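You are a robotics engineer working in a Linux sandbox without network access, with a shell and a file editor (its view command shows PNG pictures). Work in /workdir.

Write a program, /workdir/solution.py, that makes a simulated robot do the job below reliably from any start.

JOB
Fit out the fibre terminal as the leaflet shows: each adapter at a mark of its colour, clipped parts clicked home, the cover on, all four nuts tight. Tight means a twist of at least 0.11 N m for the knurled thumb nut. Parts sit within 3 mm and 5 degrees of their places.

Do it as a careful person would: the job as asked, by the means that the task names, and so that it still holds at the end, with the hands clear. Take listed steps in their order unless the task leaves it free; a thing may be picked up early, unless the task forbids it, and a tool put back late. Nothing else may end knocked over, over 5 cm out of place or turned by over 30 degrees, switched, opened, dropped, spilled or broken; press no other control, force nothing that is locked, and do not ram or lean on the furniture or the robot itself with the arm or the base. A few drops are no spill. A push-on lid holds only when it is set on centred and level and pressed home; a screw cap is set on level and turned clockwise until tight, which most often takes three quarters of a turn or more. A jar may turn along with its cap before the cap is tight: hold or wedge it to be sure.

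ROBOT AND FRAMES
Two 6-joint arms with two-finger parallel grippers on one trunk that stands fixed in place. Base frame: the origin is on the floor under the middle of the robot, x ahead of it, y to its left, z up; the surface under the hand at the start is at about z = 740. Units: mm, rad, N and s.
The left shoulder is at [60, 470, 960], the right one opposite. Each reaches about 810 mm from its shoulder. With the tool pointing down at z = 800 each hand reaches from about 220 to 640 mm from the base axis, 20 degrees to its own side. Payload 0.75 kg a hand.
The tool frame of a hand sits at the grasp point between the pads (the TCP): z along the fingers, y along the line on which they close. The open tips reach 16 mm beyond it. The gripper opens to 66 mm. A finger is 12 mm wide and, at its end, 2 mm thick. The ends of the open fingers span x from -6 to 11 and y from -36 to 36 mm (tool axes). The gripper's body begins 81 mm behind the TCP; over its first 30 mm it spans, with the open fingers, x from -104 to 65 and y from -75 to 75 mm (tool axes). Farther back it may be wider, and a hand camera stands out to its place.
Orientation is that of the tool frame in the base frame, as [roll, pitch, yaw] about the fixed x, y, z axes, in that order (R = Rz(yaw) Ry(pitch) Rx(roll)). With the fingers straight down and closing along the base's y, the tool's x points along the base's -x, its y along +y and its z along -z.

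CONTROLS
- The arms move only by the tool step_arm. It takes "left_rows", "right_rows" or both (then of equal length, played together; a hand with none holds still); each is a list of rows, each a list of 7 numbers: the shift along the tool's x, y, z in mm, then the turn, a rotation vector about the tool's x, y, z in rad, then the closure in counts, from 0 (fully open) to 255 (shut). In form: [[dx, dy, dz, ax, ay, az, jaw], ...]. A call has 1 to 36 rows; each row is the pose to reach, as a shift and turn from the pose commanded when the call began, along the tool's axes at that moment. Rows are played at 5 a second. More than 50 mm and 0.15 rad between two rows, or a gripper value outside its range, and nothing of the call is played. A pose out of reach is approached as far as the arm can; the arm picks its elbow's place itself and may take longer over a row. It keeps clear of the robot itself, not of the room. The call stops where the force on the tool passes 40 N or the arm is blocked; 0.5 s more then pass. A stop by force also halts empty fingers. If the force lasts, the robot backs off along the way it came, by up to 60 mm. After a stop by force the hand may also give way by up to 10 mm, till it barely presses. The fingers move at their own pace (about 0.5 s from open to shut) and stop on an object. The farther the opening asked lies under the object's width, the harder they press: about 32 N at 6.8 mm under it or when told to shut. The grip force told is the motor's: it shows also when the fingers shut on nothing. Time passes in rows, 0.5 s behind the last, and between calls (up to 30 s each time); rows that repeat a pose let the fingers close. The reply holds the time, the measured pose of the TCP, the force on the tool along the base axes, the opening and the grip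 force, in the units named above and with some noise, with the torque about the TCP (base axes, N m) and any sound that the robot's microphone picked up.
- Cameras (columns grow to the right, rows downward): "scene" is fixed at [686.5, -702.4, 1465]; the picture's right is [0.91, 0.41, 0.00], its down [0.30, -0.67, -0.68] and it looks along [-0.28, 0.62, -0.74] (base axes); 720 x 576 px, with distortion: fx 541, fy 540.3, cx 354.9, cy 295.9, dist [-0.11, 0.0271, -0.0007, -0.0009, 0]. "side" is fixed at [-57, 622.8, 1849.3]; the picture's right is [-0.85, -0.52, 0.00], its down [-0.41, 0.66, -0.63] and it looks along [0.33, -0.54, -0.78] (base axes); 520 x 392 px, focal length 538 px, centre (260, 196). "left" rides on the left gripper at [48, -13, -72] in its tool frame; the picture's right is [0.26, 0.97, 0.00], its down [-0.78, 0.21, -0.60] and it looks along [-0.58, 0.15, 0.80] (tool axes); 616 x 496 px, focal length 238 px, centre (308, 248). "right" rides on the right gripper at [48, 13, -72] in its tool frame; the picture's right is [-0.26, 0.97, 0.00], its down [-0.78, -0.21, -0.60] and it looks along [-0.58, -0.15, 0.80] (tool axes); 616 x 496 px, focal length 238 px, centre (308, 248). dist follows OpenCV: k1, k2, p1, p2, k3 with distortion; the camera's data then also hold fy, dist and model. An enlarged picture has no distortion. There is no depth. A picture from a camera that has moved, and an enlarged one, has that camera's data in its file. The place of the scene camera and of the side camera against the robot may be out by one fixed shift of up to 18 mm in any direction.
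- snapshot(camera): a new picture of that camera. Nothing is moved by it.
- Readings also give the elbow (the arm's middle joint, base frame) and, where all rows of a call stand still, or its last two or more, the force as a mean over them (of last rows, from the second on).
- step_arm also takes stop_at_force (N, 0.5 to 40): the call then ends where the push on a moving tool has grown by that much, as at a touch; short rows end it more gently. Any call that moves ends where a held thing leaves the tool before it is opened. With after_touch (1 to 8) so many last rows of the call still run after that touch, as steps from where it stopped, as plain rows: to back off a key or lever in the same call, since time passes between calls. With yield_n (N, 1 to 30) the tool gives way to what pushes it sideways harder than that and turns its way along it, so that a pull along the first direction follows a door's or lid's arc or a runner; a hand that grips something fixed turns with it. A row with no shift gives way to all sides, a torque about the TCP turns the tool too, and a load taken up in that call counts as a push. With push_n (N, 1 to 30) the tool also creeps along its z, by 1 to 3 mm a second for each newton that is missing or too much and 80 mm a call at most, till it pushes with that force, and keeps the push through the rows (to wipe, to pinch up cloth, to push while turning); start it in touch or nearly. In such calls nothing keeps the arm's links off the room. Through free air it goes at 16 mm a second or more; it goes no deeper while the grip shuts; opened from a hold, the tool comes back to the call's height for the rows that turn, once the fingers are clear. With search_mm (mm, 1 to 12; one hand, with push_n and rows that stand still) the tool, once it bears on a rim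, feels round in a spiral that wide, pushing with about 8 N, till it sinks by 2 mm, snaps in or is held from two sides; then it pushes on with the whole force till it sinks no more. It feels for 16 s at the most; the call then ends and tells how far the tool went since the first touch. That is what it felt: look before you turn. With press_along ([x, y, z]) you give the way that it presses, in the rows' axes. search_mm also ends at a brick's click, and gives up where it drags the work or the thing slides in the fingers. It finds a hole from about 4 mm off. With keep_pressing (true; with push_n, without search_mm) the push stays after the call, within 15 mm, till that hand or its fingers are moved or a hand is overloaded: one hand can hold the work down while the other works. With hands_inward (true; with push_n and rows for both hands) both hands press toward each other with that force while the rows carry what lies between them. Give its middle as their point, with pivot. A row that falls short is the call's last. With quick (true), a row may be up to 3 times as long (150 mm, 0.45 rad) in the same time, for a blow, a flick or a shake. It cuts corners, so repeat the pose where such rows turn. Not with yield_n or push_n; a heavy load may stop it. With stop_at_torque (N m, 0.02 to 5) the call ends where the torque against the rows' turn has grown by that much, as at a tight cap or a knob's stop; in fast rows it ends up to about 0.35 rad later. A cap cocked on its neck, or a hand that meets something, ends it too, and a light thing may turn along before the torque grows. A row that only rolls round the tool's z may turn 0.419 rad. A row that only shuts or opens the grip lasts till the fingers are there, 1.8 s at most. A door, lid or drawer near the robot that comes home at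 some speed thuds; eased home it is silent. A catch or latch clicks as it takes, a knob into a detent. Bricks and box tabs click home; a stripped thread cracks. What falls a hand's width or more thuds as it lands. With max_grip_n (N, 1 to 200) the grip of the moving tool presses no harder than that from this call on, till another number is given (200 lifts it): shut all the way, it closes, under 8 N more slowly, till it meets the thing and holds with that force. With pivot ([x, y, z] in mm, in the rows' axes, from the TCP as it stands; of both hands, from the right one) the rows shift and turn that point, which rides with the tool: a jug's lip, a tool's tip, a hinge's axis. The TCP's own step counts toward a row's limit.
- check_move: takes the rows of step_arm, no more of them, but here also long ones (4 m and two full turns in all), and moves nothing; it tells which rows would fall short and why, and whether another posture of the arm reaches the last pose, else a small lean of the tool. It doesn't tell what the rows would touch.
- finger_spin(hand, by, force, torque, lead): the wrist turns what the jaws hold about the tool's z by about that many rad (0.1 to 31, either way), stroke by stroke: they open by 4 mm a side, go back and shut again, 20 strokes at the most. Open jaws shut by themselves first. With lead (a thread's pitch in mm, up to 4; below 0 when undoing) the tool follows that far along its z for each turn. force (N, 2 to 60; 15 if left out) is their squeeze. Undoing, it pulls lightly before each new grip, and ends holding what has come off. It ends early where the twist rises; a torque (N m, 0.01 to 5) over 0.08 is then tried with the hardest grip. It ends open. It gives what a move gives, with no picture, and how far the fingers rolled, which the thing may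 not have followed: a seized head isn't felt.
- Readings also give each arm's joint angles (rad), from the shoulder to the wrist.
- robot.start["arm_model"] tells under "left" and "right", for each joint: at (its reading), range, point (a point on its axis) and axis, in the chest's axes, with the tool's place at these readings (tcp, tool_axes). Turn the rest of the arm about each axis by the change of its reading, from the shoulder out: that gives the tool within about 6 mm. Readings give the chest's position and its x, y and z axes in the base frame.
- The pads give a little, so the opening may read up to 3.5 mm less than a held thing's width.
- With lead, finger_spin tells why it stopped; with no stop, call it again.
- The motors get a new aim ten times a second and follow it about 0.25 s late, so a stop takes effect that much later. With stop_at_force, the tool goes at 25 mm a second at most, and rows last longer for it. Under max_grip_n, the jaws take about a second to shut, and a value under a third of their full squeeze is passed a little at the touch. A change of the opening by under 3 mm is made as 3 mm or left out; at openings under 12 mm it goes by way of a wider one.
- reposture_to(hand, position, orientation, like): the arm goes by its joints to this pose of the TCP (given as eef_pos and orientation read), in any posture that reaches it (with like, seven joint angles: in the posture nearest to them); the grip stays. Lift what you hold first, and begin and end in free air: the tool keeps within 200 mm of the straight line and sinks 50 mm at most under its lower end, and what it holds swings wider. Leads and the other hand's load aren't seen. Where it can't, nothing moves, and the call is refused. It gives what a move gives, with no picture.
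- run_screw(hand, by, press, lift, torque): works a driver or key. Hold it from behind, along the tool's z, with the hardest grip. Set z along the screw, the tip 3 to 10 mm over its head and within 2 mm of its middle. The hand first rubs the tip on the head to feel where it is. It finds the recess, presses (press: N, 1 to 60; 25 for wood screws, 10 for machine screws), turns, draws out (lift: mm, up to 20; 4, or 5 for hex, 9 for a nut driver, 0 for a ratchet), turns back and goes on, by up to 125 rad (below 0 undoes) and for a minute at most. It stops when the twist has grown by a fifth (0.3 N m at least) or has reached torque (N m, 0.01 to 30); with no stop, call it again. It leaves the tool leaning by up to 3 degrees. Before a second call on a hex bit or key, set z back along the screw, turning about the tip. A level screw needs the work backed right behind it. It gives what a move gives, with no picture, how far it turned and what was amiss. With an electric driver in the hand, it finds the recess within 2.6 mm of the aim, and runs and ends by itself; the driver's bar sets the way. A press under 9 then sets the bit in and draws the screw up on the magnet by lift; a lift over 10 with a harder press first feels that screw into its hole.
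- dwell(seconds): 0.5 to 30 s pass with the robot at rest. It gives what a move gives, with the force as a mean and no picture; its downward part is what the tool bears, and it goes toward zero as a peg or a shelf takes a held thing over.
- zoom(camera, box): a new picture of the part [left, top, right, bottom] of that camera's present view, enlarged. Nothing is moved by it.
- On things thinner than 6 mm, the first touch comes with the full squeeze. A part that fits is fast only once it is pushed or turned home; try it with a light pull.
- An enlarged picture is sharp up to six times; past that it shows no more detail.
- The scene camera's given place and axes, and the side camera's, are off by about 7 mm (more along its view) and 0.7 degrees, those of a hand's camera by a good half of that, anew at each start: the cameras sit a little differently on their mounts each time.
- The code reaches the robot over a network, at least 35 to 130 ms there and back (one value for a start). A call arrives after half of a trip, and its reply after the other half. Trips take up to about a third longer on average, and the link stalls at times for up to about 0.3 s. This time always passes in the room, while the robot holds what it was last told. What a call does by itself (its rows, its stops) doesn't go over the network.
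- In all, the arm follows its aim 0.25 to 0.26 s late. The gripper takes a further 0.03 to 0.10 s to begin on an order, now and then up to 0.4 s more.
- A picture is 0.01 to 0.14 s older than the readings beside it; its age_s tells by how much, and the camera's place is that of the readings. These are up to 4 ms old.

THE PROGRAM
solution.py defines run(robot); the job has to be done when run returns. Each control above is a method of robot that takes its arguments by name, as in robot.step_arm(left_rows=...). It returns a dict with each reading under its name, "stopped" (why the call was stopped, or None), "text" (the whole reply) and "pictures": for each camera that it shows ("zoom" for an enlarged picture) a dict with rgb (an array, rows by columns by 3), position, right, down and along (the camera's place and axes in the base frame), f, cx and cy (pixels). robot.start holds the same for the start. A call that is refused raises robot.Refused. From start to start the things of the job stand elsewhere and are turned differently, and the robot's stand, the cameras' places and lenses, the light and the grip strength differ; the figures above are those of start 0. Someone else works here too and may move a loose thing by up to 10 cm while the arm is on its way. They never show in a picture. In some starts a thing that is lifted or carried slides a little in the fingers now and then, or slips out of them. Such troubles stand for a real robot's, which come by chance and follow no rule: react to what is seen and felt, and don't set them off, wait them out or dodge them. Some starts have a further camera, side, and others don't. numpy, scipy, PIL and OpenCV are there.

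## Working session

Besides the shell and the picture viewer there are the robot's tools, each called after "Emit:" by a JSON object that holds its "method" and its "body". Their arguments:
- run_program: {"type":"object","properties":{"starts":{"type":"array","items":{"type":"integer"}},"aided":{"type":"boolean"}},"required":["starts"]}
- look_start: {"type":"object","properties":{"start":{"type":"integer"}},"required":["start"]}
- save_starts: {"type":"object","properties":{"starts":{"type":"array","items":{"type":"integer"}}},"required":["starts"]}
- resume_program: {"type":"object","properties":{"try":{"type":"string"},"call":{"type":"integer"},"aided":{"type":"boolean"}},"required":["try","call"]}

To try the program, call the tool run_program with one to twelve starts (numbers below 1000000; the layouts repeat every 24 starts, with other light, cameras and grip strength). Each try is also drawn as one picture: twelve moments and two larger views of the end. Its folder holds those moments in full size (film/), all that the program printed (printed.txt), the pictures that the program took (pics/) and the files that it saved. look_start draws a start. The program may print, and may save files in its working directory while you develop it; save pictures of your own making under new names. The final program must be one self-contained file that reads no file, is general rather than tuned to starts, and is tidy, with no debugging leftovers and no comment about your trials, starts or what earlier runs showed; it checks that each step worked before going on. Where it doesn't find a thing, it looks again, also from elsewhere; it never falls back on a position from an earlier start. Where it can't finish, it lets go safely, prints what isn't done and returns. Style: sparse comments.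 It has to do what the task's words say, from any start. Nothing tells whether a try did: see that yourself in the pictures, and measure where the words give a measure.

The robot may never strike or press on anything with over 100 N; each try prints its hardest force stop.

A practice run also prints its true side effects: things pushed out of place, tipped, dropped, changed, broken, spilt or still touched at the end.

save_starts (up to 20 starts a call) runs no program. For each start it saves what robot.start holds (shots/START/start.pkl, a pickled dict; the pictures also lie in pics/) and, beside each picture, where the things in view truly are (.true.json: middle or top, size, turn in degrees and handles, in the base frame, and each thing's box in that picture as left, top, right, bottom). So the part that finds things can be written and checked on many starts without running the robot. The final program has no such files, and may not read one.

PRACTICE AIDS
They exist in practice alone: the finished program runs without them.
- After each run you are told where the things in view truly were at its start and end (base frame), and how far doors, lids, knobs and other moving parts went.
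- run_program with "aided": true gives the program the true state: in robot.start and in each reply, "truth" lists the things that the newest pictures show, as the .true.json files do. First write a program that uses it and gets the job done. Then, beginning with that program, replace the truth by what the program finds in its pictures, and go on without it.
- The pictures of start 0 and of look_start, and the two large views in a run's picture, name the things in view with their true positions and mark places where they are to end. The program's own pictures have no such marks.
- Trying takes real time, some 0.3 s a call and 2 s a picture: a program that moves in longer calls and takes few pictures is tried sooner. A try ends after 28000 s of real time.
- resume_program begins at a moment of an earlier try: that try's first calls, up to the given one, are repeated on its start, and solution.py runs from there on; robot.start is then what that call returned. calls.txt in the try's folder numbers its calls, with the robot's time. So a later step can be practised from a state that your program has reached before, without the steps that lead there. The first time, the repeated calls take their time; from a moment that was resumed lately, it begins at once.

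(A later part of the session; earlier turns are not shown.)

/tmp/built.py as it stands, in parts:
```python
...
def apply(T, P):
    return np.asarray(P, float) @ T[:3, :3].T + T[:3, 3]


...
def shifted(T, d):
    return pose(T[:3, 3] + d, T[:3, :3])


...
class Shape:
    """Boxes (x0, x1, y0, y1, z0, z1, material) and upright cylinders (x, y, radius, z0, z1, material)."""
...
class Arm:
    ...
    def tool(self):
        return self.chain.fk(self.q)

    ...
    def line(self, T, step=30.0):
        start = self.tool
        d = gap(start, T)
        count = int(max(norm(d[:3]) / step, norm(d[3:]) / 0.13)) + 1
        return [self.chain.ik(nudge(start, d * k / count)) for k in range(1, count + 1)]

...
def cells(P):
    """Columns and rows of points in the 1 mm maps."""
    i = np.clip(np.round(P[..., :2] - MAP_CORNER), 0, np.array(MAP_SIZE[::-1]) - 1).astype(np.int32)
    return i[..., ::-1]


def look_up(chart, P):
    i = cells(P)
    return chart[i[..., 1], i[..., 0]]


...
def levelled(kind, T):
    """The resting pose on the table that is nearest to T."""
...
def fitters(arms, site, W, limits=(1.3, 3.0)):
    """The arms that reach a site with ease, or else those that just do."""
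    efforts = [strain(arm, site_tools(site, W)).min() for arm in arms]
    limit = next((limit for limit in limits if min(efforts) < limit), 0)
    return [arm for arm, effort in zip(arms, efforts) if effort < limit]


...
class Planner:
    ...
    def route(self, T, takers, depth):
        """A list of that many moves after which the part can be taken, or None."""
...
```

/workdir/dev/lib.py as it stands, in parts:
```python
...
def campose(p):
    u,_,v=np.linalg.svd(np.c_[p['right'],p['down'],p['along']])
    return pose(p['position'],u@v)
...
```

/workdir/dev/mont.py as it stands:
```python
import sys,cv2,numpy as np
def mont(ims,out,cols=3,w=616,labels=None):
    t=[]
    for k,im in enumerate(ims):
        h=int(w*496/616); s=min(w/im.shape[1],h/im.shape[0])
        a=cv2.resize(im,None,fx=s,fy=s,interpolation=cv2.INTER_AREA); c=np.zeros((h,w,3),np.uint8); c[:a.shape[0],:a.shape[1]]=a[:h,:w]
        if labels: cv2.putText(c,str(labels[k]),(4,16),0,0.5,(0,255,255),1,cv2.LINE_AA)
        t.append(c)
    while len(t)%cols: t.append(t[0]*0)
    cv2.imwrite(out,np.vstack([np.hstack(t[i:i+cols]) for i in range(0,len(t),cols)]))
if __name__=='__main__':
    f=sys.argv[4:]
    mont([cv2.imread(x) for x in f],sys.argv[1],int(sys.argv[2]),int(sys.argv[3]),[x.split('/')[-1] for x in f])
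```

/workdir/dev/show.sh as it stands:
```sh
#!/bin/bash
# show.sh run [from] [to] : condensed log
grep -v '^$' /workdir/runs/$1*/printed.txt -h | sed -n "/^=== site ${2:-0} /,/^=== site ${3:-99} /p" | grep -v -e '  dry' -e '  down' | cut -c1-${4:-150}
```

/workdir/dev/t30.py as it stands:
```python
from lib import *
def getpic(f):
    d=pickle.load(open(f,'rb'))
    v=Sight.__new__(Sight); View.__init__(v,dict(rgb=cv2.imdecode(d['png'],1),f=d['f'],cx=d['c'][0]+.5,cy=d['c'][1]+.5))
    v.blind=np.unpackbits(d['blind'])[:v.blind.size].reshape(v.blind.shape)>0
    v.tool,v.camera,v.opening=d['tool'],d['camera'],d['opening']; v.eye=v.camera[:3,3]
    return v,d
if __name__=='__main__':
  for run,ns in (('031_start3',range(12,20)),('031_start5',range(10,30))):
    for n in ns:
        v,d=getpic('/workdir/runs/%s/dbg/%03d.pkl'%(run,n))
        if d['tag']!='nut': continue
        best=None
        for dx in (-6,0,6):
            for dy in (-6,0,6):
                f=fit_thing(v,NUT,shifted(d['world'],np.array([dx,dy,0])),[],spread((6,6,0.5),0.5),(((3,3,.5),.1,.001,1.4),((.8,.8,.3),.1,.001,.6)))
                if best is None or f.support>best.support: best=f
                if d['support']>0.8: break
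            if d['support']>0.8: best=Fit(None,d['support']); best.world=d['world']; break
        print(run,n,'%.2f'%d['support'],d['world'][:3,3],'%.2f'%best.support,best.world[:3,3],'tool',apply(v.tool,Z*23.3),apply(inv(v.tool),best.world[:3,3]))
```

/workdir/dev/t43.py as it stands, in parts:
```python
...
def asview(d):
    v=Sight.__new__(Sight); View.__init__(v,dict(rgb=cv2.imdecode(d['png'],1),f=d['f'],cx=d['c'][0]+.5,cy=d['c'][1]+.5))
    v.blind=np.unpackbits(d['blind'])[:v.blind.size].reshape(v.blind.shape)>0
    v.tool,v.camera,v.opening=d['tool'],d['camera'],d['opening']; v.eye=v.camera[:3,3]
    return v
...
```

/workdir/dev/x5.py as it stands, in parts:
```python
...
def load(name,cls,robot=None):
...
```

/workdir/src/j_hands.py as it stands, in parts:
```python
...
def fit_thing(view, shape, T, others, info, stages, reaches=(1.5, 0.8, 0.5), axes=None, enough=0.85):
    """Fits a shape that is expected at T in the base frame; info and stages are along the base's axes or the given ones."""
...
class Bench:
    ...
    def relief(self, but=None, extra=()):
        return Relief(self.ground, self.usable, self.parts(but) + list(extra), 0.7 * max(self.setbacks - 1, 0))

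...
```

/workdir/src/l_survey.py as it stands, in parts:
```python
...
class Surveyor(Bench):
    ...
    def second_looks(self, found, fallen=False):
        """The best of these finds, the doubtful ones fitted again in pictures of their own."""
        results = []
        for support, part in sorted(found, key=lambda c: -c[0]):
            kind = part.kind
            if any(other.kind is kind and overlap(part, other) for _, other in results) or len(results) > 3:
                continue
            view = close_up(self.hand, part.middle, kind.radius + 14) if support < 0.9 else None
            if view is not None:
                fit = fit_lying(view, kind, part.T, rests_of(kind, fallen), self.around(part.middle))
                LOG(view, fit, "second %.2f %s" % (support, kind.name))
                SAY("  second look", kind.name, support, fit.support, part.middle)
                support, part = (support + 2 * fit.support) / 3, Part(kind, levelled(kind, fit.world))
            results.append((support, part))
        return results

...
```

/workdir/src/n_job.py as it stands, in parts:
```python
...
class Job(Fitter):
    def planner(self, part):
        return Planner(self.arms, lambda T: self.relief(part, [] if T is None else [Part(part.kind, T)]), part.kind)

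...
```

```bash
cd /workdir/dev; sed -i 's/^P=.*/P=[(0.05,0.35,0.1,0.05),(0.05,0.45,0.1,0.1),(0.1,0.35,0.1,0.1),(0.1,0.35,0,0.1),(0.0,0.5,0.05,0.0),(0.1,0.35,0.05,0.0),(0.15,0.25,0.05,0.15)]/' t53.py; python3 t53.py
cat > t54.py <<'E'
from t43 import *
import collections
K={k.name:k for k in LOOSE}; D=collections.defaultdict(list)
for d in sorted(glob.glob('/workdir/runs/040*/')+glob.glob('/workdir/runs/038*/')):
    last=None
    for f in sorted(glob.glob(d+'dbg/*.pkl')):
        p=pickle.load(open(f,'rb'))
        if p['tag'].startswith('sight') : last=p
        if p['tag'].startswith('held') and last:
            k=K[p['tag'][5:]]; G=inv(p['tool'])@p['world']
            if p['tool'][2,2]<-0.99: D[k.name.split()[-1]].append([last['world'][2,3]-TABLE,*apply(G,k.pinch),np.degrees(G[0,2]),np.degrees(G[1,2]),p['support']])
            last=None
for k,v in D.items(): print(k,len(v),np.mean(v,0),np.std(v,0))
E
python3 t54.py
```

```text
97
(0.05, 0.35, 0.1, 0.05) [ 0.57  0.93  0.92  2.4  -0.1  11.88  0.93  1.6  -0.26 13.42] [0.9  1.06 0.09 0.97 1.06]
(0.05, 0.45, 0.1, 0.1) [ 0.7   0.92  0.92  2.65 -0.04 11.4   0.6   1.6  -0.26 13.42] [0.94 1.03 0.07 0.98 1.06]
(0.1, 0.35, 0.1, 0.1) [ 0.76  0.93  0.92  2.64 -0.05 11.46  1.04  1.6  -0.26 13.42] [0.93 1.04 0.07 0.98 1.06]
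(0.1, 0.35, 0, 0.1) [-0.07  0.93  0.92  2.56 -0.08 11.61  0.95  1.6  -0.26 13.42] [0.78 1.02 0.09 1.   1.11]
(0.0, 0.5, 0.05, 0.0) [ 0.01  0.93  0.92  2.46 -0.08 11.72  0.19  1.6  -0.26 13.42] [0.79 1.06 0.11 1.05 1.1 ]
(0.1, 0.35, 0.05, 0.0) [ 0.15  0.93  0.91  2.52 -0.07 11.69  0.84  1.6  -0.26 13.42] [0.8  1.03 0.08 0.99 1.11]
(0.15, 0.25, 0.05, 0.15) [ 0.32  0.93  0.92  2.64 -0.06 11.49  1.46  1.6  -0.26 13.42] [0.82 1.04 0.08 1.   1.1 ]
spool 32 [ 0.29  3.03  0.02 12.11 -0.14 -0.05  0.89] [0.81 1.09 0.09 0.97 0.4  0.34 0.03]
splitter 26 [-0.15  3.48 -0.06 12.4   0.06  0.35  0.77] [0.83 1.48 0.38 0.92 0.86 0.93 0.05]
adapter 97 [-1.05  1.6  -0.26 13.12  1.35  0.18  0.95] [0.74 1.08 0.22 0.82 0.83 0.36 0.04]
grommet 30 [ 0.05  3.1   0.06 12.81  0.29 -0.13  0.83] [0.53 1.68 0.19 0.79 0.39 0.64 0.03]
clamp 14 [-0.2   2.37 -0.08 12.74  0.93 -0.03  0.92] [1.21 1.27 0.27 0.87 0.53 1.04 0.03]
nut 50 [-1.14  0.19 -0.05 11.19 -0.45 -0.09  0.94] [0.98 1.3  0.12 1.18 0.34 0.32 0.03]
deck 12 [ 0.63  2.99  0.03 12.76 -0.19  0.04  0.93] [0.92 1.11 0.05 0.88 0.26 0.24 0.02]
holder 24 [-0.38  2.69 -0.04 12.59  0.33 -0.11  0.97] [0.75 0.98 0.08 1.12 0.37 0.28 0.02]
cover 12 [-1.11  3.76 -0.03 12.8   0.14 -0.05  0.76] [0.83 0.94 0.14 0.68 0.48 0.22 0.07]
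```

```bash
cd /workdir/dev; cat > t55.py <<'E'
from t43 import *
from multiprocessing import Pool
def clampshape(s,sz,sl): return Shape([(-33.8+sl, 33.8-sl, -6.85+s, 6.85-s, sz, 7.6-sz, RED)], [(x, 0, 3.05, 7.6-sz, 7.65-sz, HOLE) for x in (-26, 26)])
def nutshape(s,sz,sl): return Shape(cyls=[(0, 0, 9.25-s, 3.8+sl, 13.7-sz, BLACK), (0, 0, 6.2, 0, 3.8+sl, BLACK), (0, 0, 2.8, 13.7-sz, 13.75-sz, HOLE)])
name=sys.argv[1]; kind={'clamp':clamp,'nut':nut}[name]; mk={'clamp':clampshape,'nut':nutshape}[name]
P={'clamp':[(0,0,0),(0,0.2,0),(0,0.2,0.15),(0.1,0.2,0.1),(0.1,0,0.2)],'nut':[(0,0,0),(0.1,0,0),(0.1,0,0.3),(0.15,0,0),(0.05,0.2,0.3),(0.1,0.2,0)]}[name]
def one(pair):
    s,h=[pickle.load(open(f,'rb')) for f in pair]; vs,vh=asview(s),asview(h)
    out=[]
    for p in P:
        sh=mk(*p)
        f=fit_thing(vs,sh,levelled(kind,s['world']),[],ON_TABLE,NEARBY)
        T=h['world']; R=T[:3,:3]; T0=levelled(kind,T); T0=shifted(T0,apply(T,sh.centre)-apply(T0,sh.centre))
        g=fit_thing(vh,sh,T0,[],*SLID,axes=vh.tool[:3,:3])
        a=inv(vh.tool); 
        out.append([f.world[2,3]-TABLE,f.support,g.support,*apply(a@g.world,kind.pinch),np.degrees((a@g.world)[0,2])*np.sign(g.world[2,2]),*(apply(a@h['world'],kind.pinch))])
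    return out
if __name__=='__main__':
    pairs=[]
    for d in sorted(glob.glob('/workdir/runs/040*/')+glob.glob('/workdir/runs/038*/')):
        last=None
        for f in sorted(glob.glob(d+'dbg/*.pkl')):
            p=pickle.load(open(f,'rb'))
            if p['tag'].startswith('sight') : last=f if name in p['tag'] and p['world'][2,2]>0.9 else None
            if p['tag'].startswith('held') and last: pairs.append((last,f)); last=None
    print(len(pairs))
    R=np.array(Pool(2).map(one,pairs))
    for k,p in enumerate(P): print(p,R[:,k].mean(0),R[:,k].std(0)[[0,3,4,5,6]])
E
python3 t55.py clamp; python3 t55.py nut; cd ..; for r in runs/040_start{26,27,28,31,32,43}; do for s in 12 13 18 19; do dev/show.sh ${r#runs/} $s $((s+1)) | grep -e '  tap' | cut -c1-45; echo; done; done | tr '\n' '|' | sed 's/||/\n/g; s/ entry[^|]*//g'
```

```text
14
(0, 0, 0) [-0.21  0.97  0.9   2.08 -0.03 13.43  1.7   2.37 -0.08 12.74] [1.16 1.41 0.45 1.51 1.18]
(0, 0.2, 0) [ 0.03  0.97  0.9   2.14 -0.03 13.13  1.6   2.37 -0.08 12.74] [1.18 1.42 0.43 1.5  1.06]
(0, 0.2, 0.15) [ 0.38  0.97  0.9   2.25 -0.04 13.    1.81  2.37 -0.08 12.74] [1.19 1.38 0.39 1.46 1.05]
(0.1, 0.2, 0.1) [ 0.72  0.96  0.89  2.43  0.01 12.37  0.9   2.37 -0.08 12.74] [1.15 1.42 0.34 1.53 1.1 ]
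(0.1, 0, 0.2) [ 0.67  0.96  0.89  2.43  0.01 12.57  1.05  2.37 -0.08 12.74] [1.14 1.4  0.35 1.55 1.2 ]
50
(0, 0, 0) [-1.17  0.91  0.9   0.36 -0.05 10.9  -0.66  0.19 -0.05 11.19] [0.97 1.27 0.08 1.34 0.4 ]
(0.1, 0, 0) [-0.17  0.91  0.9   0.78  0.   10.18 -0.5   0.19 -0.05 11.19] [0.98 1.26 0.07 1.32 0.41]
(0.1, 0, 0.3) [-0.    0.91  0.9   1.03  0.03  9.82 -1.01  0.19 -0.05 11.19] [1.   1.25 0.11 1.34 0.42]
(0.15, 0, 0) [ 0.33  0.9   0.89  1.    0.03  9.82 -0.43  0.19 -0.05 11.19] [0.98 1.26 0.11 1.31 0.41]
(0.05, 0.2, 0.3) [-0.28  0.91  0.9   0.97  0.03  9.73 -1.42  0.19 -0.05 11.19] [0.96 1.24 0.1  1.36 0.43]
(0.1, 0.2, 0) [ 0.06  0.91  0.9   0.94  0.02  9.75 -0.83  0.19 -0.05 11.19] [0.96 1.25 0.09 1.33 0.41]
  tap [-0.84 -0.25  4.51]|  tap2 [-1.29 -2.94  7.05]|  tap [0.04 1.54 5.07]|  tap2 [-0.02  1.47  5.04]|  tap [-1.05 -0.37  5.57]|  tap2 [-1.02 -0.51  5.55]|  tap [-0.17  0.67  5.46]|  tap2 [-0.17  0.67  5.37]
  tap [ 0.34 -1.8   7.68]|  tap2 [ 0.38 -1.9   7.69]|  tap [-0.39  0.45  6.04]|  tap2 [ 1.84 -2.75  6.92]|  tap [-0.31  1.06  5.02]|  tap2 [-0.27  0.9   5.02]|  tap [0.98 0.29 6.61]|  tap2 [0.99 0.1  6.63]|  tap [-0.26 -1.3   6.46]|  tap2 [-0.35 -1.33  6.5 ]|  tap [-1.18  0.98  4.6 ]|  tap2 [ 1.31 -3.49  6.94]|  tap [ 0.05 -1.3   5.49]|  tap2 [-1.97 -0.36  4.55]
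  tap [-0.82  0.36  4.14]|  tap2 [ 1.79 -3.47  6.91]|  tap [ 0.61 -1.45  7.09]|  tap2 [ 0.68 -1.41  7.06]|  tap [-0.08 -1.04  7.39]|  tap2 [ 0.07 -1.1   7.4 ]|  tap [-0.66  0.12  5.36]|  tap2 [-0.69  0.11  5.36]
  tap [ 0.42 -1.31  8.13]|  tap2 [ 0.42 -1.31  8.04]|  tap [ 0.92 -1.74  8.2 ]|  tap2 [ 1.01 -1.85  8.04]|  tap [ 1.18 -2.08  8.41]|  tap2 [ 1.17 -2.07  8.32]|  tap [-0.34  0.37  5.94]|  tap2 [2.16 1.69 6.83]|  tap [0.82 2.04 7.35]|  tap2 [0.79 2.11 7.27]|  tap [0.74 0.65 7.23]|  tap2 [ 0.1  -0.36  4.99]
```

```bash
cd /workdir; cat > dev/t56.py <<'E'
import re,glob,sys
kind=sys.argv[1]
for f in sorted(sum((glob.glob('/workdir/runs/%s*/printed.txt'%a) for a in sys.argv[2:]),[])):
    on=False
    for l in open(f):
        m=re.match(r'=== site (\d+) (.*?) call',l)
        if m:
            on=kind in m.group(2)
            if on: print('\n'+f.split('/')[-2][4:],m.group(1),end=' ')
        m=re.match(r' +(tap2?|F \d+|rock) \[(.*?)\]',l)
        if m and on: print(m.group(1).replace(' ',''),'(%.1f %.1f %.1f)'%tuple(map(float,m.group(2).split())),'SNAP'*('snap' in l),end='')
        if on and 'wriggle' in l: print('w',end='')
print()
E
python3 dev/t56.py nut 040 | cut -c1-260; python3 dev/t56.py splitter 040 038 | cut -c1-420
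```

```text
start0 12 tap (-0.7 -0.4 5.5) tap2 (-0.6 -0.2 5.5) tap (0.3 0.3 5.3) tap2 (0.2 0.3 5.2) 
start0 13 tap (0.1 -0.1 4.7) 
start0 18 tap (0.6 1.0 5.4) 
start0 19 tap (-2.6 -1.7 7.7) tap2 (-3.0 -1.8 7.5) tap (-0.3 -0.7 5.6) 
start12 12 tap (-0.4 0.3 4.5) 
start12 13 tap (-0.5 -0.2 5.2) tap2 (-0.6 -0.3 5.1) 
start12 18 tap (-0.5 -0.3 5.7) 
start12 19 tap (0.3 0.9 5.2) 
start26 12 tap (-0.8 -0.2 4.5) 
start26 13 tap (-1.3 -3.0 7.1) tap2 (-1.3 -2.9 7.0) tap (0.0 1.5 5.1) tap2 (-0.0 1.5 5.0) tap (-1.1 -0.4 5.6) tap2 (-1.0 -0.5 5.5) tap (-0.2 0.7 5.5) tap2 (-0.2 0.7 5.4) 
start26 18 tap (0.3 -1.8 7.7) tap2 (0.4 -1.9 7.7) tap (-0.4 0.5 6.0) 
start26 19 tap (-0.8 -0.7 5.5) 
start27 12 tap (-0.5 0.5 4.3) 
start27 13 tap (-2.0 -0.3 4.2) 
start27 18 tap (-1.0 0.3 5.4) 
start27 19 tap (-0.8 -0.0 4.2) 
start28 12 tap (1.9 -2.8 6.9) tap2 (1.8 -2.8 6.9) tap (-0.3 1.1 5.0) tap2 (-0.3 0.9 5.0) tap (1.0 0.3 6.6) tap2 (1.0 0.1 6.6) tap (-0.3 -1.3 6.5) tap2 (-0.3 -1.3 6.5) tap (-1.2 1.0 4.6) 
start28 13 tap (-0.0 -0.6 5.0) 
start28 18 tap (1.1 -3.1 7.2) tap2 (1.3 -3.5 6.9) tap (0.1 -1.3 5.5) 
start28 19 tap (-0.5 0.2 5.5) 
start31 12 tap (-0.9 -0.3 4.5) 
start31 13 tap (0.9 0.3 4.7) 
start31 18 tap (-0.7 0.1 4.9) 
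start31 19 tap (-0.1 -0.7 5.3) 
start32 12 tap (-2.1 0.0 6.5) tap2 (-2.0 -0.4 4.5) 
start32 13 tap (-0.8 0.4 4.1) 
start32 18 tap (0.1 0.0 4.6) 
start32 19 tap (0.1 0.8 5.5) 
start43 12 tap (-0.5 0.6 4.8) 
start43 13 tap (1.7 -3.4 7.1) tap2 (1.8 -3.5 6.9) tap (0.6 -1.4 7.1) tap2 (0.7 -1.4 7.1) tap (-0.1 -1.0 7.4) tap2 (0.1 -1.1 7.4) tap (-0.7 0.1 5.4) tap2 (-0.7 0.1 5.4) 
start43 18 tap (0.4 -1.3 8.1) tap2 (0.4 -1.3 8.0) tap (0.9 -1.7 8.2) tap2 (1.0 -1.9 8.0) tap (1.2 -2.1 8.4) tap2 (1.2 -2.1 8.3) tap (-0.3 0.4 5.9) 
start43 19 tap (2.2 1.6 7.0) tap2 (2.2 1.7 6.8) tap (0.8 2.0 7.3) tap2 (0.8 2.1 7.3) tap (0.7 0.7 7.2) tap2 (0.1 -0.4 5.0) 

start17 2 tap (-0.1 1.0 4.8) tap2 (-0.1 1.2 4.6) tap (0.5 0.1 1.9) F4 (0.4 0.1 1.8) F8 (0.4 0.2 1.8) F12 (0.3 0.2 1.9) rock (0.4 0.3 1.8) F16 (0.3 0.3 1.8) F20 (0.3 0.2 1.8) F24 (0.3 0.3 1.9) tap (-0.5 3.1 7.0) tap2 (-0.5 3.2 6.9) tap (-0.6 1.5 6.6) tap2 (-0.7 1.5 6.5) tap (0.1 0.9 6.4) tap2 (0.1 0.8 6.5) F4 (0.1 0.8 6.4) rock (0.4 -1.2 4.2) F8 (0.3 -1.1 4.2) F12 (0.3 -1.4 2.8) F12 (0.3 -1.4 2.8) rock (0.2 -1.3 2.7) 
start18 2 tap (0.6 0.1 2.0) F4 (1.0 0.8 1.4) F8 (0.8 0.6 0.9) F12 (0.9 0.6 0.8) rock (0.8 0.7 0.7) F16 (0.8 0.7 0.7) F20 (0.8 0.8 0.7) F24 (0.8 0.7 0.6) tap (0.7 1.6 5.9) tap2 (0.6 0.1 2.1) F4 (0.9 0.6 1.7) F8 (1.1 0.7 1.7) F12 (0.8 0.5 1.0) rock (0.7 0.6 0.9) F16 (0.9 0.7 0.8) F20 (0.9 0.8 0.9) F24 (0.9 0.8 0.9) tap (0.1 -0.1 2.7) F4 (0.2 -0.1 0.4) F4 (0.2 -0.1 0.1) F8 (0.2 0.0 0.1) F12 (0.3 0.1 0.1) F16 (0.3 0.1 -0
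start19 2 tap (1.8 1.5 6.5) tap2 (1.8 1.6 6.5) tap (1.0 1.3 5.8) tap2 (0.9 1.4 5.8) tap (-0.8 0.2 5.6) tap2 (-0.4 -1.4 3.6) F4 (-0.3 -1.5 0.7) F4 (-0.4 -1.5 0.5) F8 (-0.3 -1.3 0.4) F12 (-0.4 -1.1 0.1) F16 (-0.3 -1.0 -0.2) F20 (-0.4 -1.0 -0.8) F24 (-0.2 -1.0 -1.3) tap (2.6 2.8 7.0) tap2 (2.6 2.8 7.0) tap (0.4 0.3 5.6) tap2 (0.5 0.1 5.2) tap (0.8 0.5 6.0) tap2 (0.8 0.5 6.0) tap (-0.4 -0.2 5.2) tap2 (-0.4 -0.1 5.1) F4 (
start24 2 tap (0.3 -0.5 2.4) F4 (-0.1 -0.4 -0.1) F4 (-0.0 -0.4 -0.6) F8 (-0.1 -0.4 -0.7) F12 (-0.3 -0.4 -0.8) F16 (-0.2 -0.4 -0.9) F20 (-0.4 -0.5 -0.8) F24 (-0.5 -0.6 -1.0) tap (-0.9 -0.2 4.8) tap2 (-1.0 -0.3 4.7) tap (-0.3 0.2 4.6) tap2 (-0.4 0.1 4.5) F4 (-0.4 -0.0 4.4) rock (-0.6 0.1 1.2) F8 (-0.6 0.1 1.2) F12 (-0.2 0.4 0.2) SNAP
start25 2 tap (-0.9 -1.2 5.0) tap2 (-0.9 -1.3 5.0) tap (0.5 0.2 2.0) F4 (0.1 -0.4 1.6) F8 (-0.3 -0.3 1.3) F12 (-0.1 -0.2 0.3) SNAP
start37 2 tap (1.4 0.8 5.4) tap2 (1.4 0.7 5.4) tap (0.2 -0.5 4.2) F4 (0.3 -0.4 1.6) F4 (0.3 -0.3 1.4) F8 (0.3 -0.6 0.8) F12 (0.1 -0.5 0.2) SNAP
start0 2 tap (0.9 -0.7 1.7) F4 (0.9 -0.8 0.8) F4 (0.9 -0.8 0.8) F8 (0.8 -0.8 0.7) F12 (0.7 -0.8 0.7) rock (0.3 -0.8 -0.1) F16 (0.3 -0.8 -0.2) F20 (0.3 -0.8 -0.2) F24 (0.3 -0.8 -0.3) tap (-0.0 -0.5 2.7) F4 (-0.1 -0.6 2.6) rock (-0.3 -0.8 2.5) F8 (-0.4 -0.8 2.2) F12 (-0.0 -0.3 0.9) SNAP
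start12 2 tap (0.4 0.7 1.6) F4 (0.5 0.7 1.2) F8 (0.5 0.8 0.8) F12 (0.6 0.9 0.6) rock (0.5 0.9 0.6) F16 (0.5 1.0 0.5) F20 (0.6 0.9 0.5) F24 (0.6 0.9 0.5) tap (0.6 0.4 2.9) F4 (0.5 0.4 1.7) F4 (0.7 0.6 1.4) F8 (0.8 0.7 1.3) F12 (0.9 0.8 0.2) SNAP
start13 2 tap (1.5 2.1 6.0) tap2 (-0.5 1.0 2.2) F4 (0.1 1.5 1.8) F8 (0.0 1.1 0.4) SNAP
start26 2 tap (-0.3 -0.1 4.9) tap2 (-0.3 -0.1 4.3) F4 (-0.4 -0.6 3.0) F4 (-0.4 -0.6 2.4) rock (-0.5 -0.4 1.0) F8 (-0.5 -0.5 1.1) F12 (-0.6 -0.5 0.9) rock (-0.8 -0.4 1.0) F16 (-0.7 -0.4 1.0) F20 (-0.7 -0.4 1.0) F24 (-0.7 -0.4 0.9) tap (-0.7 1.2 5.2) tap2 (-0.8 0.3 3.8) F4 (-0.9 0.4 3.6) rock (-0.9 0.2 3.2) F8 (-0.7 0.4 3.4) F12 (-0.7 0.1 3.0) rock (-0.8 -0.1 2.5) F16 (-0.9 -0.2 2.5) F20 (-1.0 -0.2 2.2) F24 (-0.8 -0.8 
start27 2 tap (0.0 -0.3 4.4) tap2 (0.0 -0.3 4.3) F4 (0.0 -0.2 4.2) rock (-0.5 -0.3 1.8) F8 (-0.7 -0.3 1.2) F12 (-0.7 -0.3 0.6) SNAP
start28 2 tap (0.8 -0.5 4.9) tap2 (0.1 -0.1 2.0) F4 (-0.0 0.1 1.9) F8 (0.0 -0.2 0.8) SNAP
start31 2 tap (1.1 1.3 7.6) tap2 (1.2 1.4 7.6) tap (1.5 0.9 6.5) tap2 (1.5 0.9 6.3) tap (0.2 -0.7 2.9) F4 (0.5 -0.1 0.4) F4 (0.6 -0.1 0.4) F8 (0.5 -0.1 0.3) F12 (0.7 -0.2 0.2) F16 (0.5 -0.2 -0.7) F16 (0.5 -0.3 -0.7) F20 (0.6 -0.4 -1.4) F24 (0.7 -0.3 -1.9) tap (1.6 0.2 4.6) tap2 (1.7 0.3 4.0) F4 (1.7 0.3 3.8) rock (1.6 0.5 3.5) F8 (1.7 0.3 3.4) F12 (1.4 0.3 2.3) SNAP
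start32 2 tap (0.2 0.3 1.8) F4 (0.6 0.6 1.3) F8 (0.4 0.2 0.4) SNAP
start43 2 tap (1.7 1.9 6.4) tap2 (1.7 2.1 6.3) tap (0.3 0.2 4.3) tap2 (0.4 -0.2 0.6) F4 (0.5 0.0 0.4) F8 (0.5 0.1 0.3) F12 (0.6 0.1 0.2) F16 (0.6 0.3 0.0) F20 (0.7 0.3 -0.2) F24 (0.5 0.3 -0.7) tap (0.6 0.5 4.9) tap2 (0.7 0.8 2.2) F4 (0.8 0.8 2.0) rock (0.4 0.8 1.9) F8 (0.3 0.6 1.5) F12 (0.7 0.7 0.4) SNAP
```

```bash
cd /workdir; grep -e '^found' -e leaflet -e 'shell goal' runs/040_start28/printed.txt | head -30; sed -n '226,246p' runs/040_start28/calls.txt | tr '\n' ';'; ls runs/040_start28/film; cat > dev/t57.py <<'E'
from x5 import *
b=load('/workdir/runs/040_start28/s02.pkl',Job)
site=b.sites[2]; takers=fitters(b.arms,site,b.W)
p=[p for p in b.loose if p.kind is splitter][0]; print(p.T)
for depth in range(3):
    r=b.planner(p).route(p.T,takers,depth)
    if r is not None: break
m=r[0]; T=m.grip.tools; print(m.arm.name,T,m.grip.opening)
rel=b.relief(); P=apply(T,BODY); c=P[:,2]-look_up(rel.coarse,P); k=c.argsort()[:6]; print(np.c_[BODY[k],P[k],c[k]])
img=cv2.applyColorMap(np.clip((rel.fine-TABLE)*2,0,255).astype(np.uint8),cv2.COLORMAP_JET)
for q in cells(P): cv2.circle(img,tuple(q.tolist()),2,(255,255,255),-1)
cv2.imwrite('/tmp/m.png',img[::-1,::-1])
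E
cd dev; python3 t57.py
```

```text
leaflet [ 708.12 -133.09] -8.81 0.50
found nut 0.99 [571.69 -21.76 746.88] [0. 0. 1.]
found blue adapter 0.99 [317.33 -91.63 745.  ] [ 0. -0.  1.]
found nut 0.98 [ 556.93 -108.62  746.88] [0. 0. 1.]
found nut 0.98 [ 610.68 -117.32  746.88] [ 0. -0.  1.]
found nut 0.98 [613.18 -57.87 746.88] [-0.  0.  1.]
found grommet 0.97 [ 297.82 -303.69  745.45] [-0.  1. -0.]
found clamp 0.96 [262.2   90.6  743.83] [-0. -0.  1.]
found cover 0.95 [ 487.05 -304.08  756.7 ] [-0.  0.  1.]
found grommet 0.94 [ 559.06 -403.16  745.45] [ 0.  1. -0.]
found green adapter 0.94 [372.33  84.96 745.  ] [-0. -0.  1.]
found deck 0.92 [432.01 168.16 745.23] [0. 0. 1.]
found blue adapter 0.91 [ 323.36 -148.1   745.  ] [ 0. -0.  1.]
found green adapter 0.90 [ 277.53 -253.34  745.  ] [-0.  0.  1.]
found spool 0.88 [586.25  83.38 748.43] [0. 0. 1.]
found blue adapter 0.88 [348.92  29.81 745.  ] [0. 0. 1.]
found holder 0.87 [615.49 227.35 747.35] [ 0. -0.  1.]
found spool 0.86 [300.3  251.9  748.43] [0. 0. 1.]
found green adapter 0.84 [356.38 -25.34 745.  ] [ 0. -0.  1.]
found splitter 0.82 [487.45 280.61 746.  ] [-0.  1.  0.]
found holder 0.91 [667.27 275.16 747.35] [ 0. -0.  1.]
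shell goal [ 403.86 -113.2 ] -30.31 ['blue adapter', 'blue adapter', 'green adapter']
226 528.6 s snapshot;227 536.1 s step_arm;228 537.3 s step_arm;229 541.9 s step_arm;230 542.0 s zoom;231 544.2 s step_arm;232 546.4 s step_arm;233 548.7 s step_arm;234 550.3 s step_arm;235 551.1 s reposture_to;236 552.7 s step_arm;237 555.0 s step_arm;238 555.1 s zoom;239 557.2 s step_arm;240 559.2 s step_arm;241 561.2 s step_arm;242 562.7 s step_arm;243 563.5 s reposture_to;244 564.9 s step_arm;245 571.4 s step_arm;246 573.7 s step_arm;00_0s.png
01_91s.png
02_157s.png
03_321s.png
04_491s.png
05_838s.png
06_1033s.png
07_1422s.png
08_1755s.png
09_2398s.png
10_2799s.png
11_3200s.png
[[ -0.72  -0.     0.69 482.36]
 [  0.69  -0.     0.72 275.31]
 [ -0.     1.     0.   746.  ]
 [  0.     0.     0.     1.  ]]
left [[ -0.6   -0.72  -0.35 493.86]
 [ -0.62   0.69  -0.36 287.29]
 [  0.5    0.    -0.87 756.12]
 [  0.     0.     0.     1.  ]] 66.0
[[-104.    -32.    -81.    607.41  359.25  774.26   31.26]
 [-104.      0.    -81.    584.34  381.42  774.26   31.26]
 [-104.    -16.    -81.    595.87  370.34  774.26   31.26]
 [-104.     16.    -81.    572.8   392.51  774.26   31.26]
 [-104.     32.    -81.    561.27  403.6   774.26   31.26]
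 [ -88.    -16.    -81.    586.27  360.35  782.26   39.26]]
```

View /workdir/runs/040_start28/film.png

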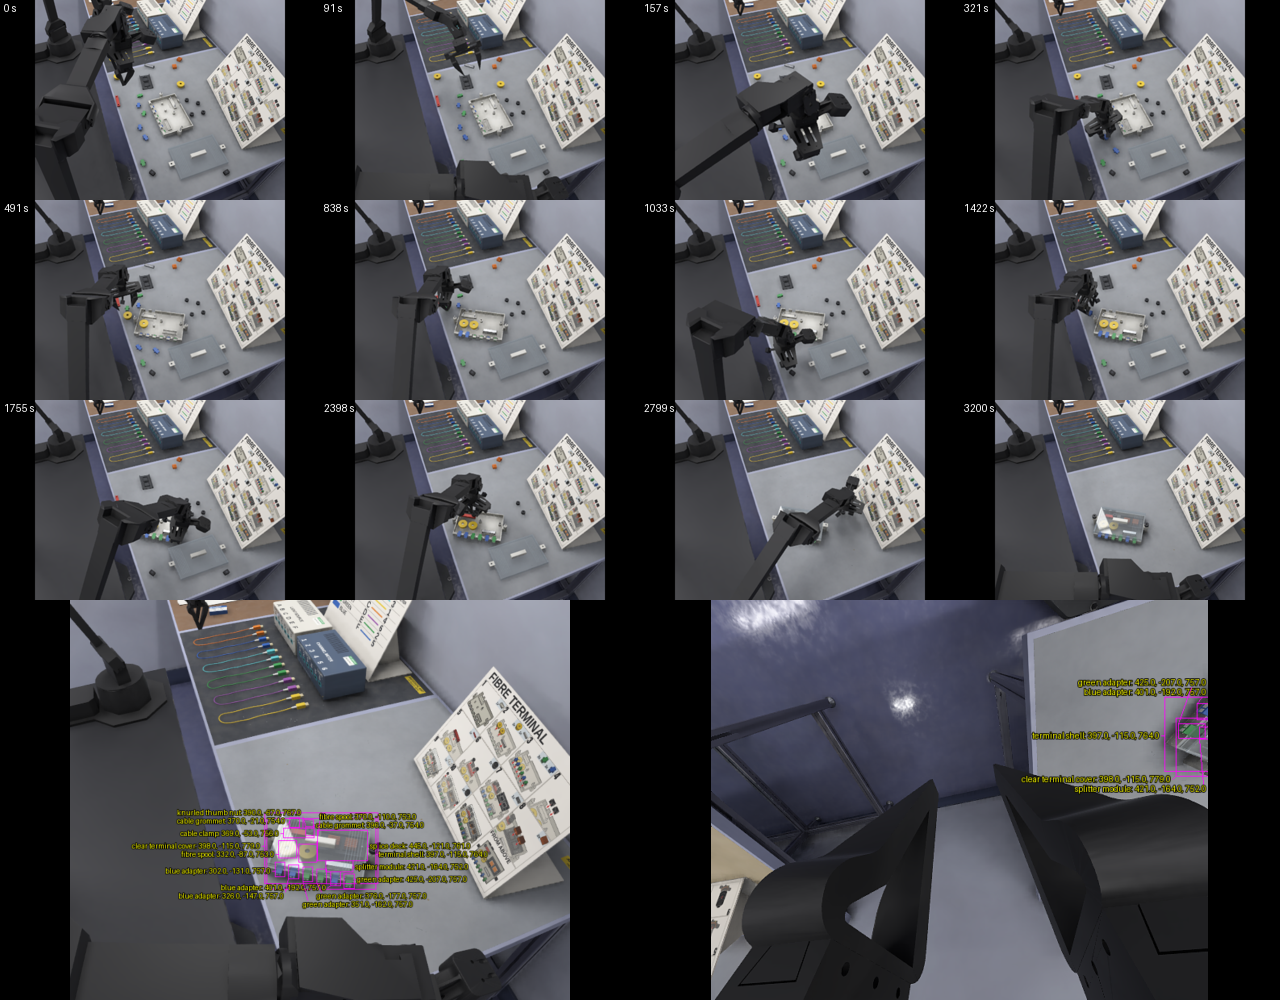

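```bash
cd /workdir/dev; cat > t58.py <<'E'
from lib import *
ims=[]
for s in range(20):
    st=pickle.load(open('/workdir/shots/%d/start.pkl'%s,'rb')); p=st['pictures']['scene']
    C=campose(p); x,y=np.meshgrid(np.arange(950,100,-4.),np.arange(850,-750,-4.),indexing='ij')
    P=apply(inv(C),np.stack([x,y,0*x+740],-1)).reshape(-1,3)
    uv=cv2.projectPoints(P,np.zeros(3),np.zeros(3),np.array([[p['f'],0,p['cx']],[0,p.get('fy',p['f']),p['cy']],[0,0,1]]),np.array(p.get('dist',[0]*5),float))[0].reshape(x.shape+(2,)).astype(np.float32)
    im=cv2.remap(np.ascontiguousarray(p['rgb'][:,:,2::-1]),uv,None,cv2.INTER_LINEAR)
    t=json.load(open('/workdir/shots/%d/pics/000_scene.true.json'%s)); t=t if isinstance(t,list) else t['things']
    px=lambda q:(int((850-q[1])/4),int((950-q[0])/4))
    hull=cv2.convexHull(np.array([px(a['centre']) for a in t if 'leaf' not in a['name']],np.int32)); cv2.polylines(im,[hull],True,(0,0,255),1)
    for yy in range(-600,801,200): cv2.line(im,px((130,yy)),px((100,yy)),(0,255,255),1)
    cv2.putText(im,str(s),(3,20),0,0.7,(0,255,255),2); ims.append(im)
cv2.imwrite('/tmp/m.png',np.vstack([np.hstack(ims[k:k+4]) for k in range(0,20,4)]))
E
python3 t58.py
```

```text
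(no output)
```

View /tmp/m.png

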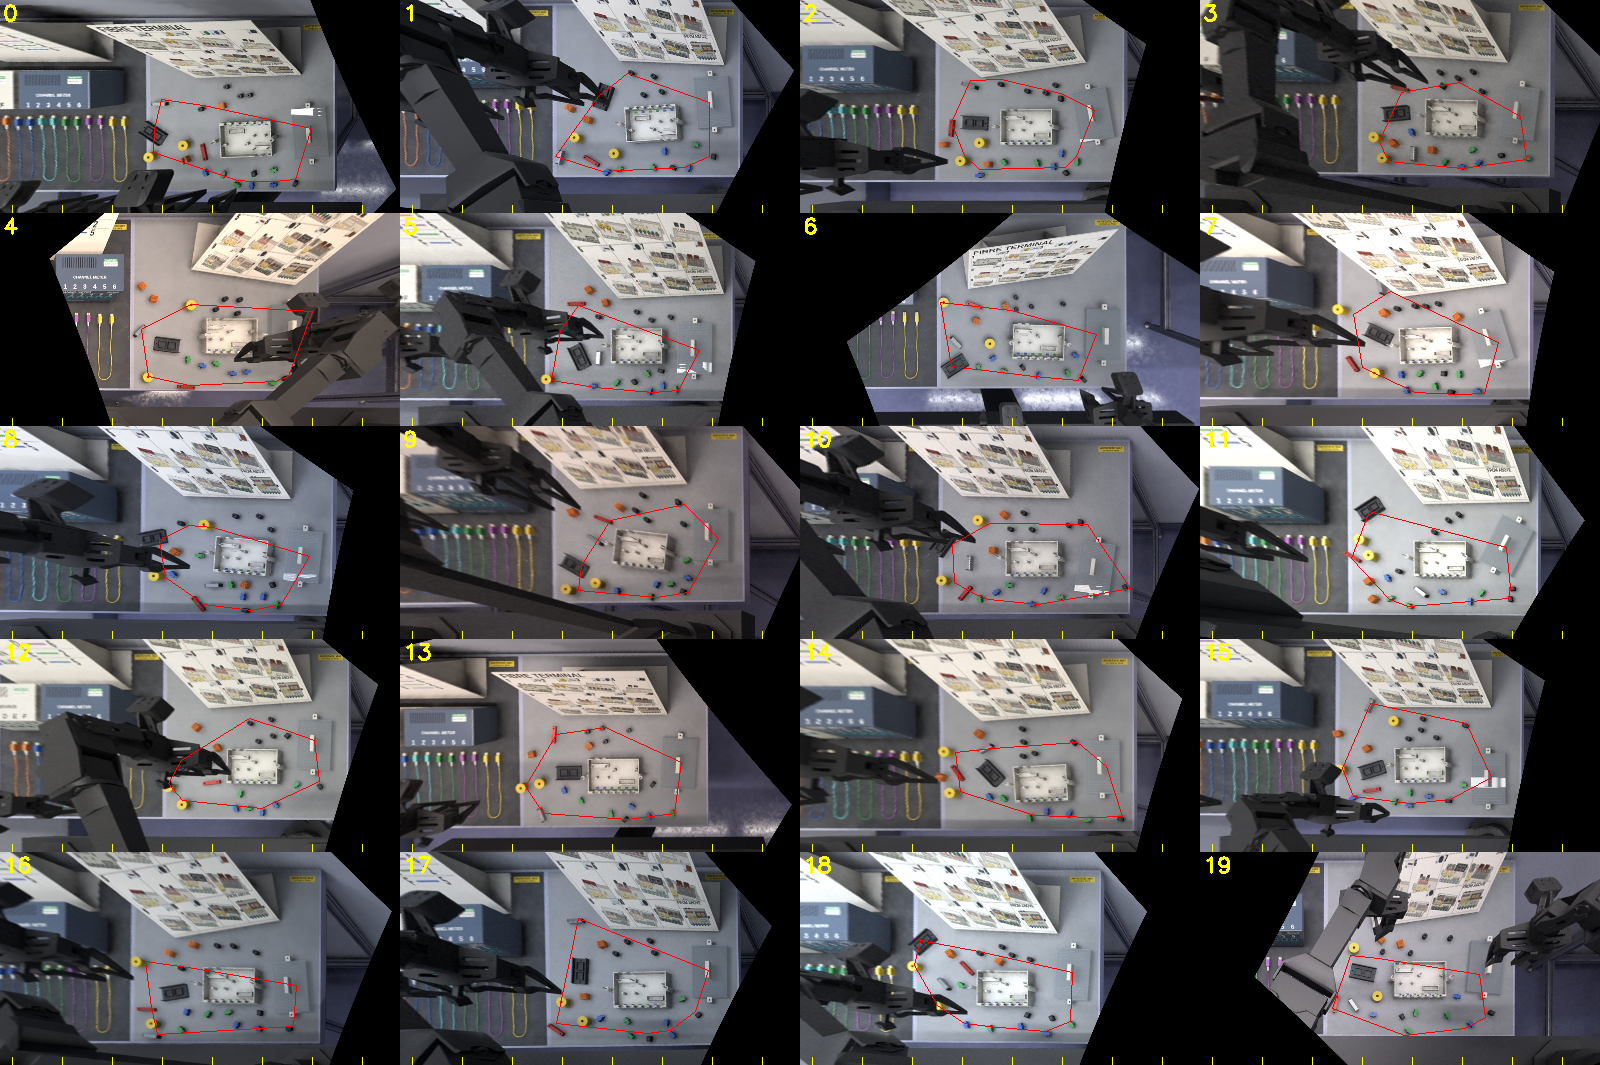

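```bash
cd /workdir; cp -r src bak/src_ctx11a; grep -n -e 'Relief(' -e 'self.ground' -e 'usable' src/*.py; cat > dev/t59.py <<'E'
from x5 import *
b=load('/workdir/runs/040_start28/s16.pkl',Job)
site=b.sites[16]; takers=fitters(b.arms,site,b.W)
p=[p for p in b.loose if p.kind is holder][0]; print(p.T)
for depth in range(3):
    r=b.planner(p).route(p.T,takers,depth)
    if r is not None: break
m=r[0]; T=m.grip.tools; print(m.arm.name,T,m.grip.opening)
P=apply(T,BODY); k=P[:,2].argsort()[:12]; print(np.c_[BODY[k],P[k]]); print(P.max(0))
E
cd dev; python3 t59.py; cd ..; dev/show.sh 040_start28 16 17 | head -20
```

```text
src/h_bench.py:112:    def __init__(self, ground, usable, parts, whim=0.0):
src/h_bench.py:120:        self.room = cv2.distanceTransform((heights < TABLE + 1).astype(np.uint8), cv2.DIST_L2, 3) * usable
src/i_plan.py:258:def shell_places(arms, W, sites, parts, usable):
src/i_plan.py:268:    good = (reach.max(1) < 582) & (at[..., 0].min(1) > 250) & look_up(usable, place(rim)).all(1)
src/j_hands.py:44:        self.ground = np.full(MAP_SIZE[::-1], TABLE, np.float32)
src/j_hands.py:45:        self.ground[:PLATFORM_X] = PLATFORM_TOP
src/j_hands.py:46:        self.usable = np.zeros(self.ground.shape, np.uint8)
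src/j_hands.py:60:        return Relief(self.ground, self.usable, self.parts(but) + list(extra), 0.7 * max(self.setbacks - 1, 0))
src/l_survey.py:111:        self.ground[:] = TABLE + np.maximum(slope, unknown)
src/l_survey.py:112:        self.ground[:PLATFORM_X] = PLATFORM_TOP + unknown / 3
src/l_survey.py:146:            hidden = (look_up(known, sight) > np.maximum(sight[..., 2], self.ground.min()) + 1).any(1)
src/l_survey.py:173:        cramped = lambda P: (look_up(self.usable, P) > 0) & (look_up(relief.room, P) < kind.radius)
src/l_survey.py:262:        cv2.fillConvexPoly(self.usable, cv2.convexHull(cells(on_table).copy()), 1)
src/l_survey.py:263:        self.usable = cv2.dilate(self.usable, disc(12))
src/n_job.py:17:                cost[Relief(self.ground, self.usable, []).clearance(ends, grips.opening) < 3] = np.inf
src/n_job.py:37:        places = shell_places(self.arms, self.W, sites, self.loose, self.usable)[:60]
[[  0.81  -0.58  -0.   667.27]
 [  0.58   0.81   0.   275.16]
 [  0.    -0.     1.   740.  ]
 [  0.     0.     0.     1.  ]]
left [[  0.53  -0.81   0.24 662.49]
 [ -0.74  -0.58  -0.33 281.85]
 [  0.41   0.    -0.91 762.35]
 [  0.     0.     0.     1.  ]] 42.0
[[-104.    -32.    -81.    614.2   404.59  794.05]
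 [-104.      0.    -81.    588.15  386.    794.05]
 [-104.    -16.    -81.    601.18  395.29  794.05]
 [-104.     16.    -81.    575.13  376.7   794.05]
 [-104.     32.    -81.    562.11  367.41  794.05]
 [ -88.    -16.    -81.    609.67  383.39  800.56]
 [ -88.      0.    -81.    596.65  374.1   800.56]
 [ -88.     16.    -81.    583.62  364.8   800.56]
 [ -88.    -32.    -81.    622.69  392.69  800.56]
 [ -88.     32.    -81.    570.6   355.51  800.56]
 [ -72.     16.    -81.    592.11  352.91  807.06]
 [ -72.      0.    -81.    605.14  362.2   807.06]]
[719.26 419.15 959.3 ]
=== site 16 holder call 1385 t 2603.70 real 2602.24 cpu 177.93 rss 289
carry holder 1 24.00 [284.   8.]
  [1392 step_arm] ['stopped in row 7 (left hand): the force on the tool passed its limit at 40 N (the readings are from after the stop); the commanded
Trying again: the arm was stopped on its way down
  at call 1392
first 0.02 1026
first 0.02 1054
first 0.83 843
carry holder 1 24.00 [296.  -4.]
  [1406 step_arm] ['stopped in row 4 (left hand): the force on the tool passed its limit at 46 N (the readings are from after the stop); the commanded
Trying again: the fingers did not get round the holder
  at call 1408
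carry holder 1 -24.00 [272.   8.]
pick holder left miss [-0.33 -2.38  0.71] z -0.42 change [-0.03  0.9   0.  ]
  opening 25.20 26.00
  let go 51.20 51.10 [7.56 7.57 7.58 7.59 7.6 ]
pick holder right miss [-0.53  0.33  1.  ] z -1.46 change [-0.1   1.37  0.  ]
  opening 21.00 22.00
  shell 0.79 1335 [ 0.14  0.54  0.18 -0.09  0.12 -0.13]
  held 0.96 0.94 [ 0.33 -0.12 -0.03 -0.23 -0.47 -0.32] [ 0.34 -0.07  0.04 -0.07 -0.74 -0.32]
```

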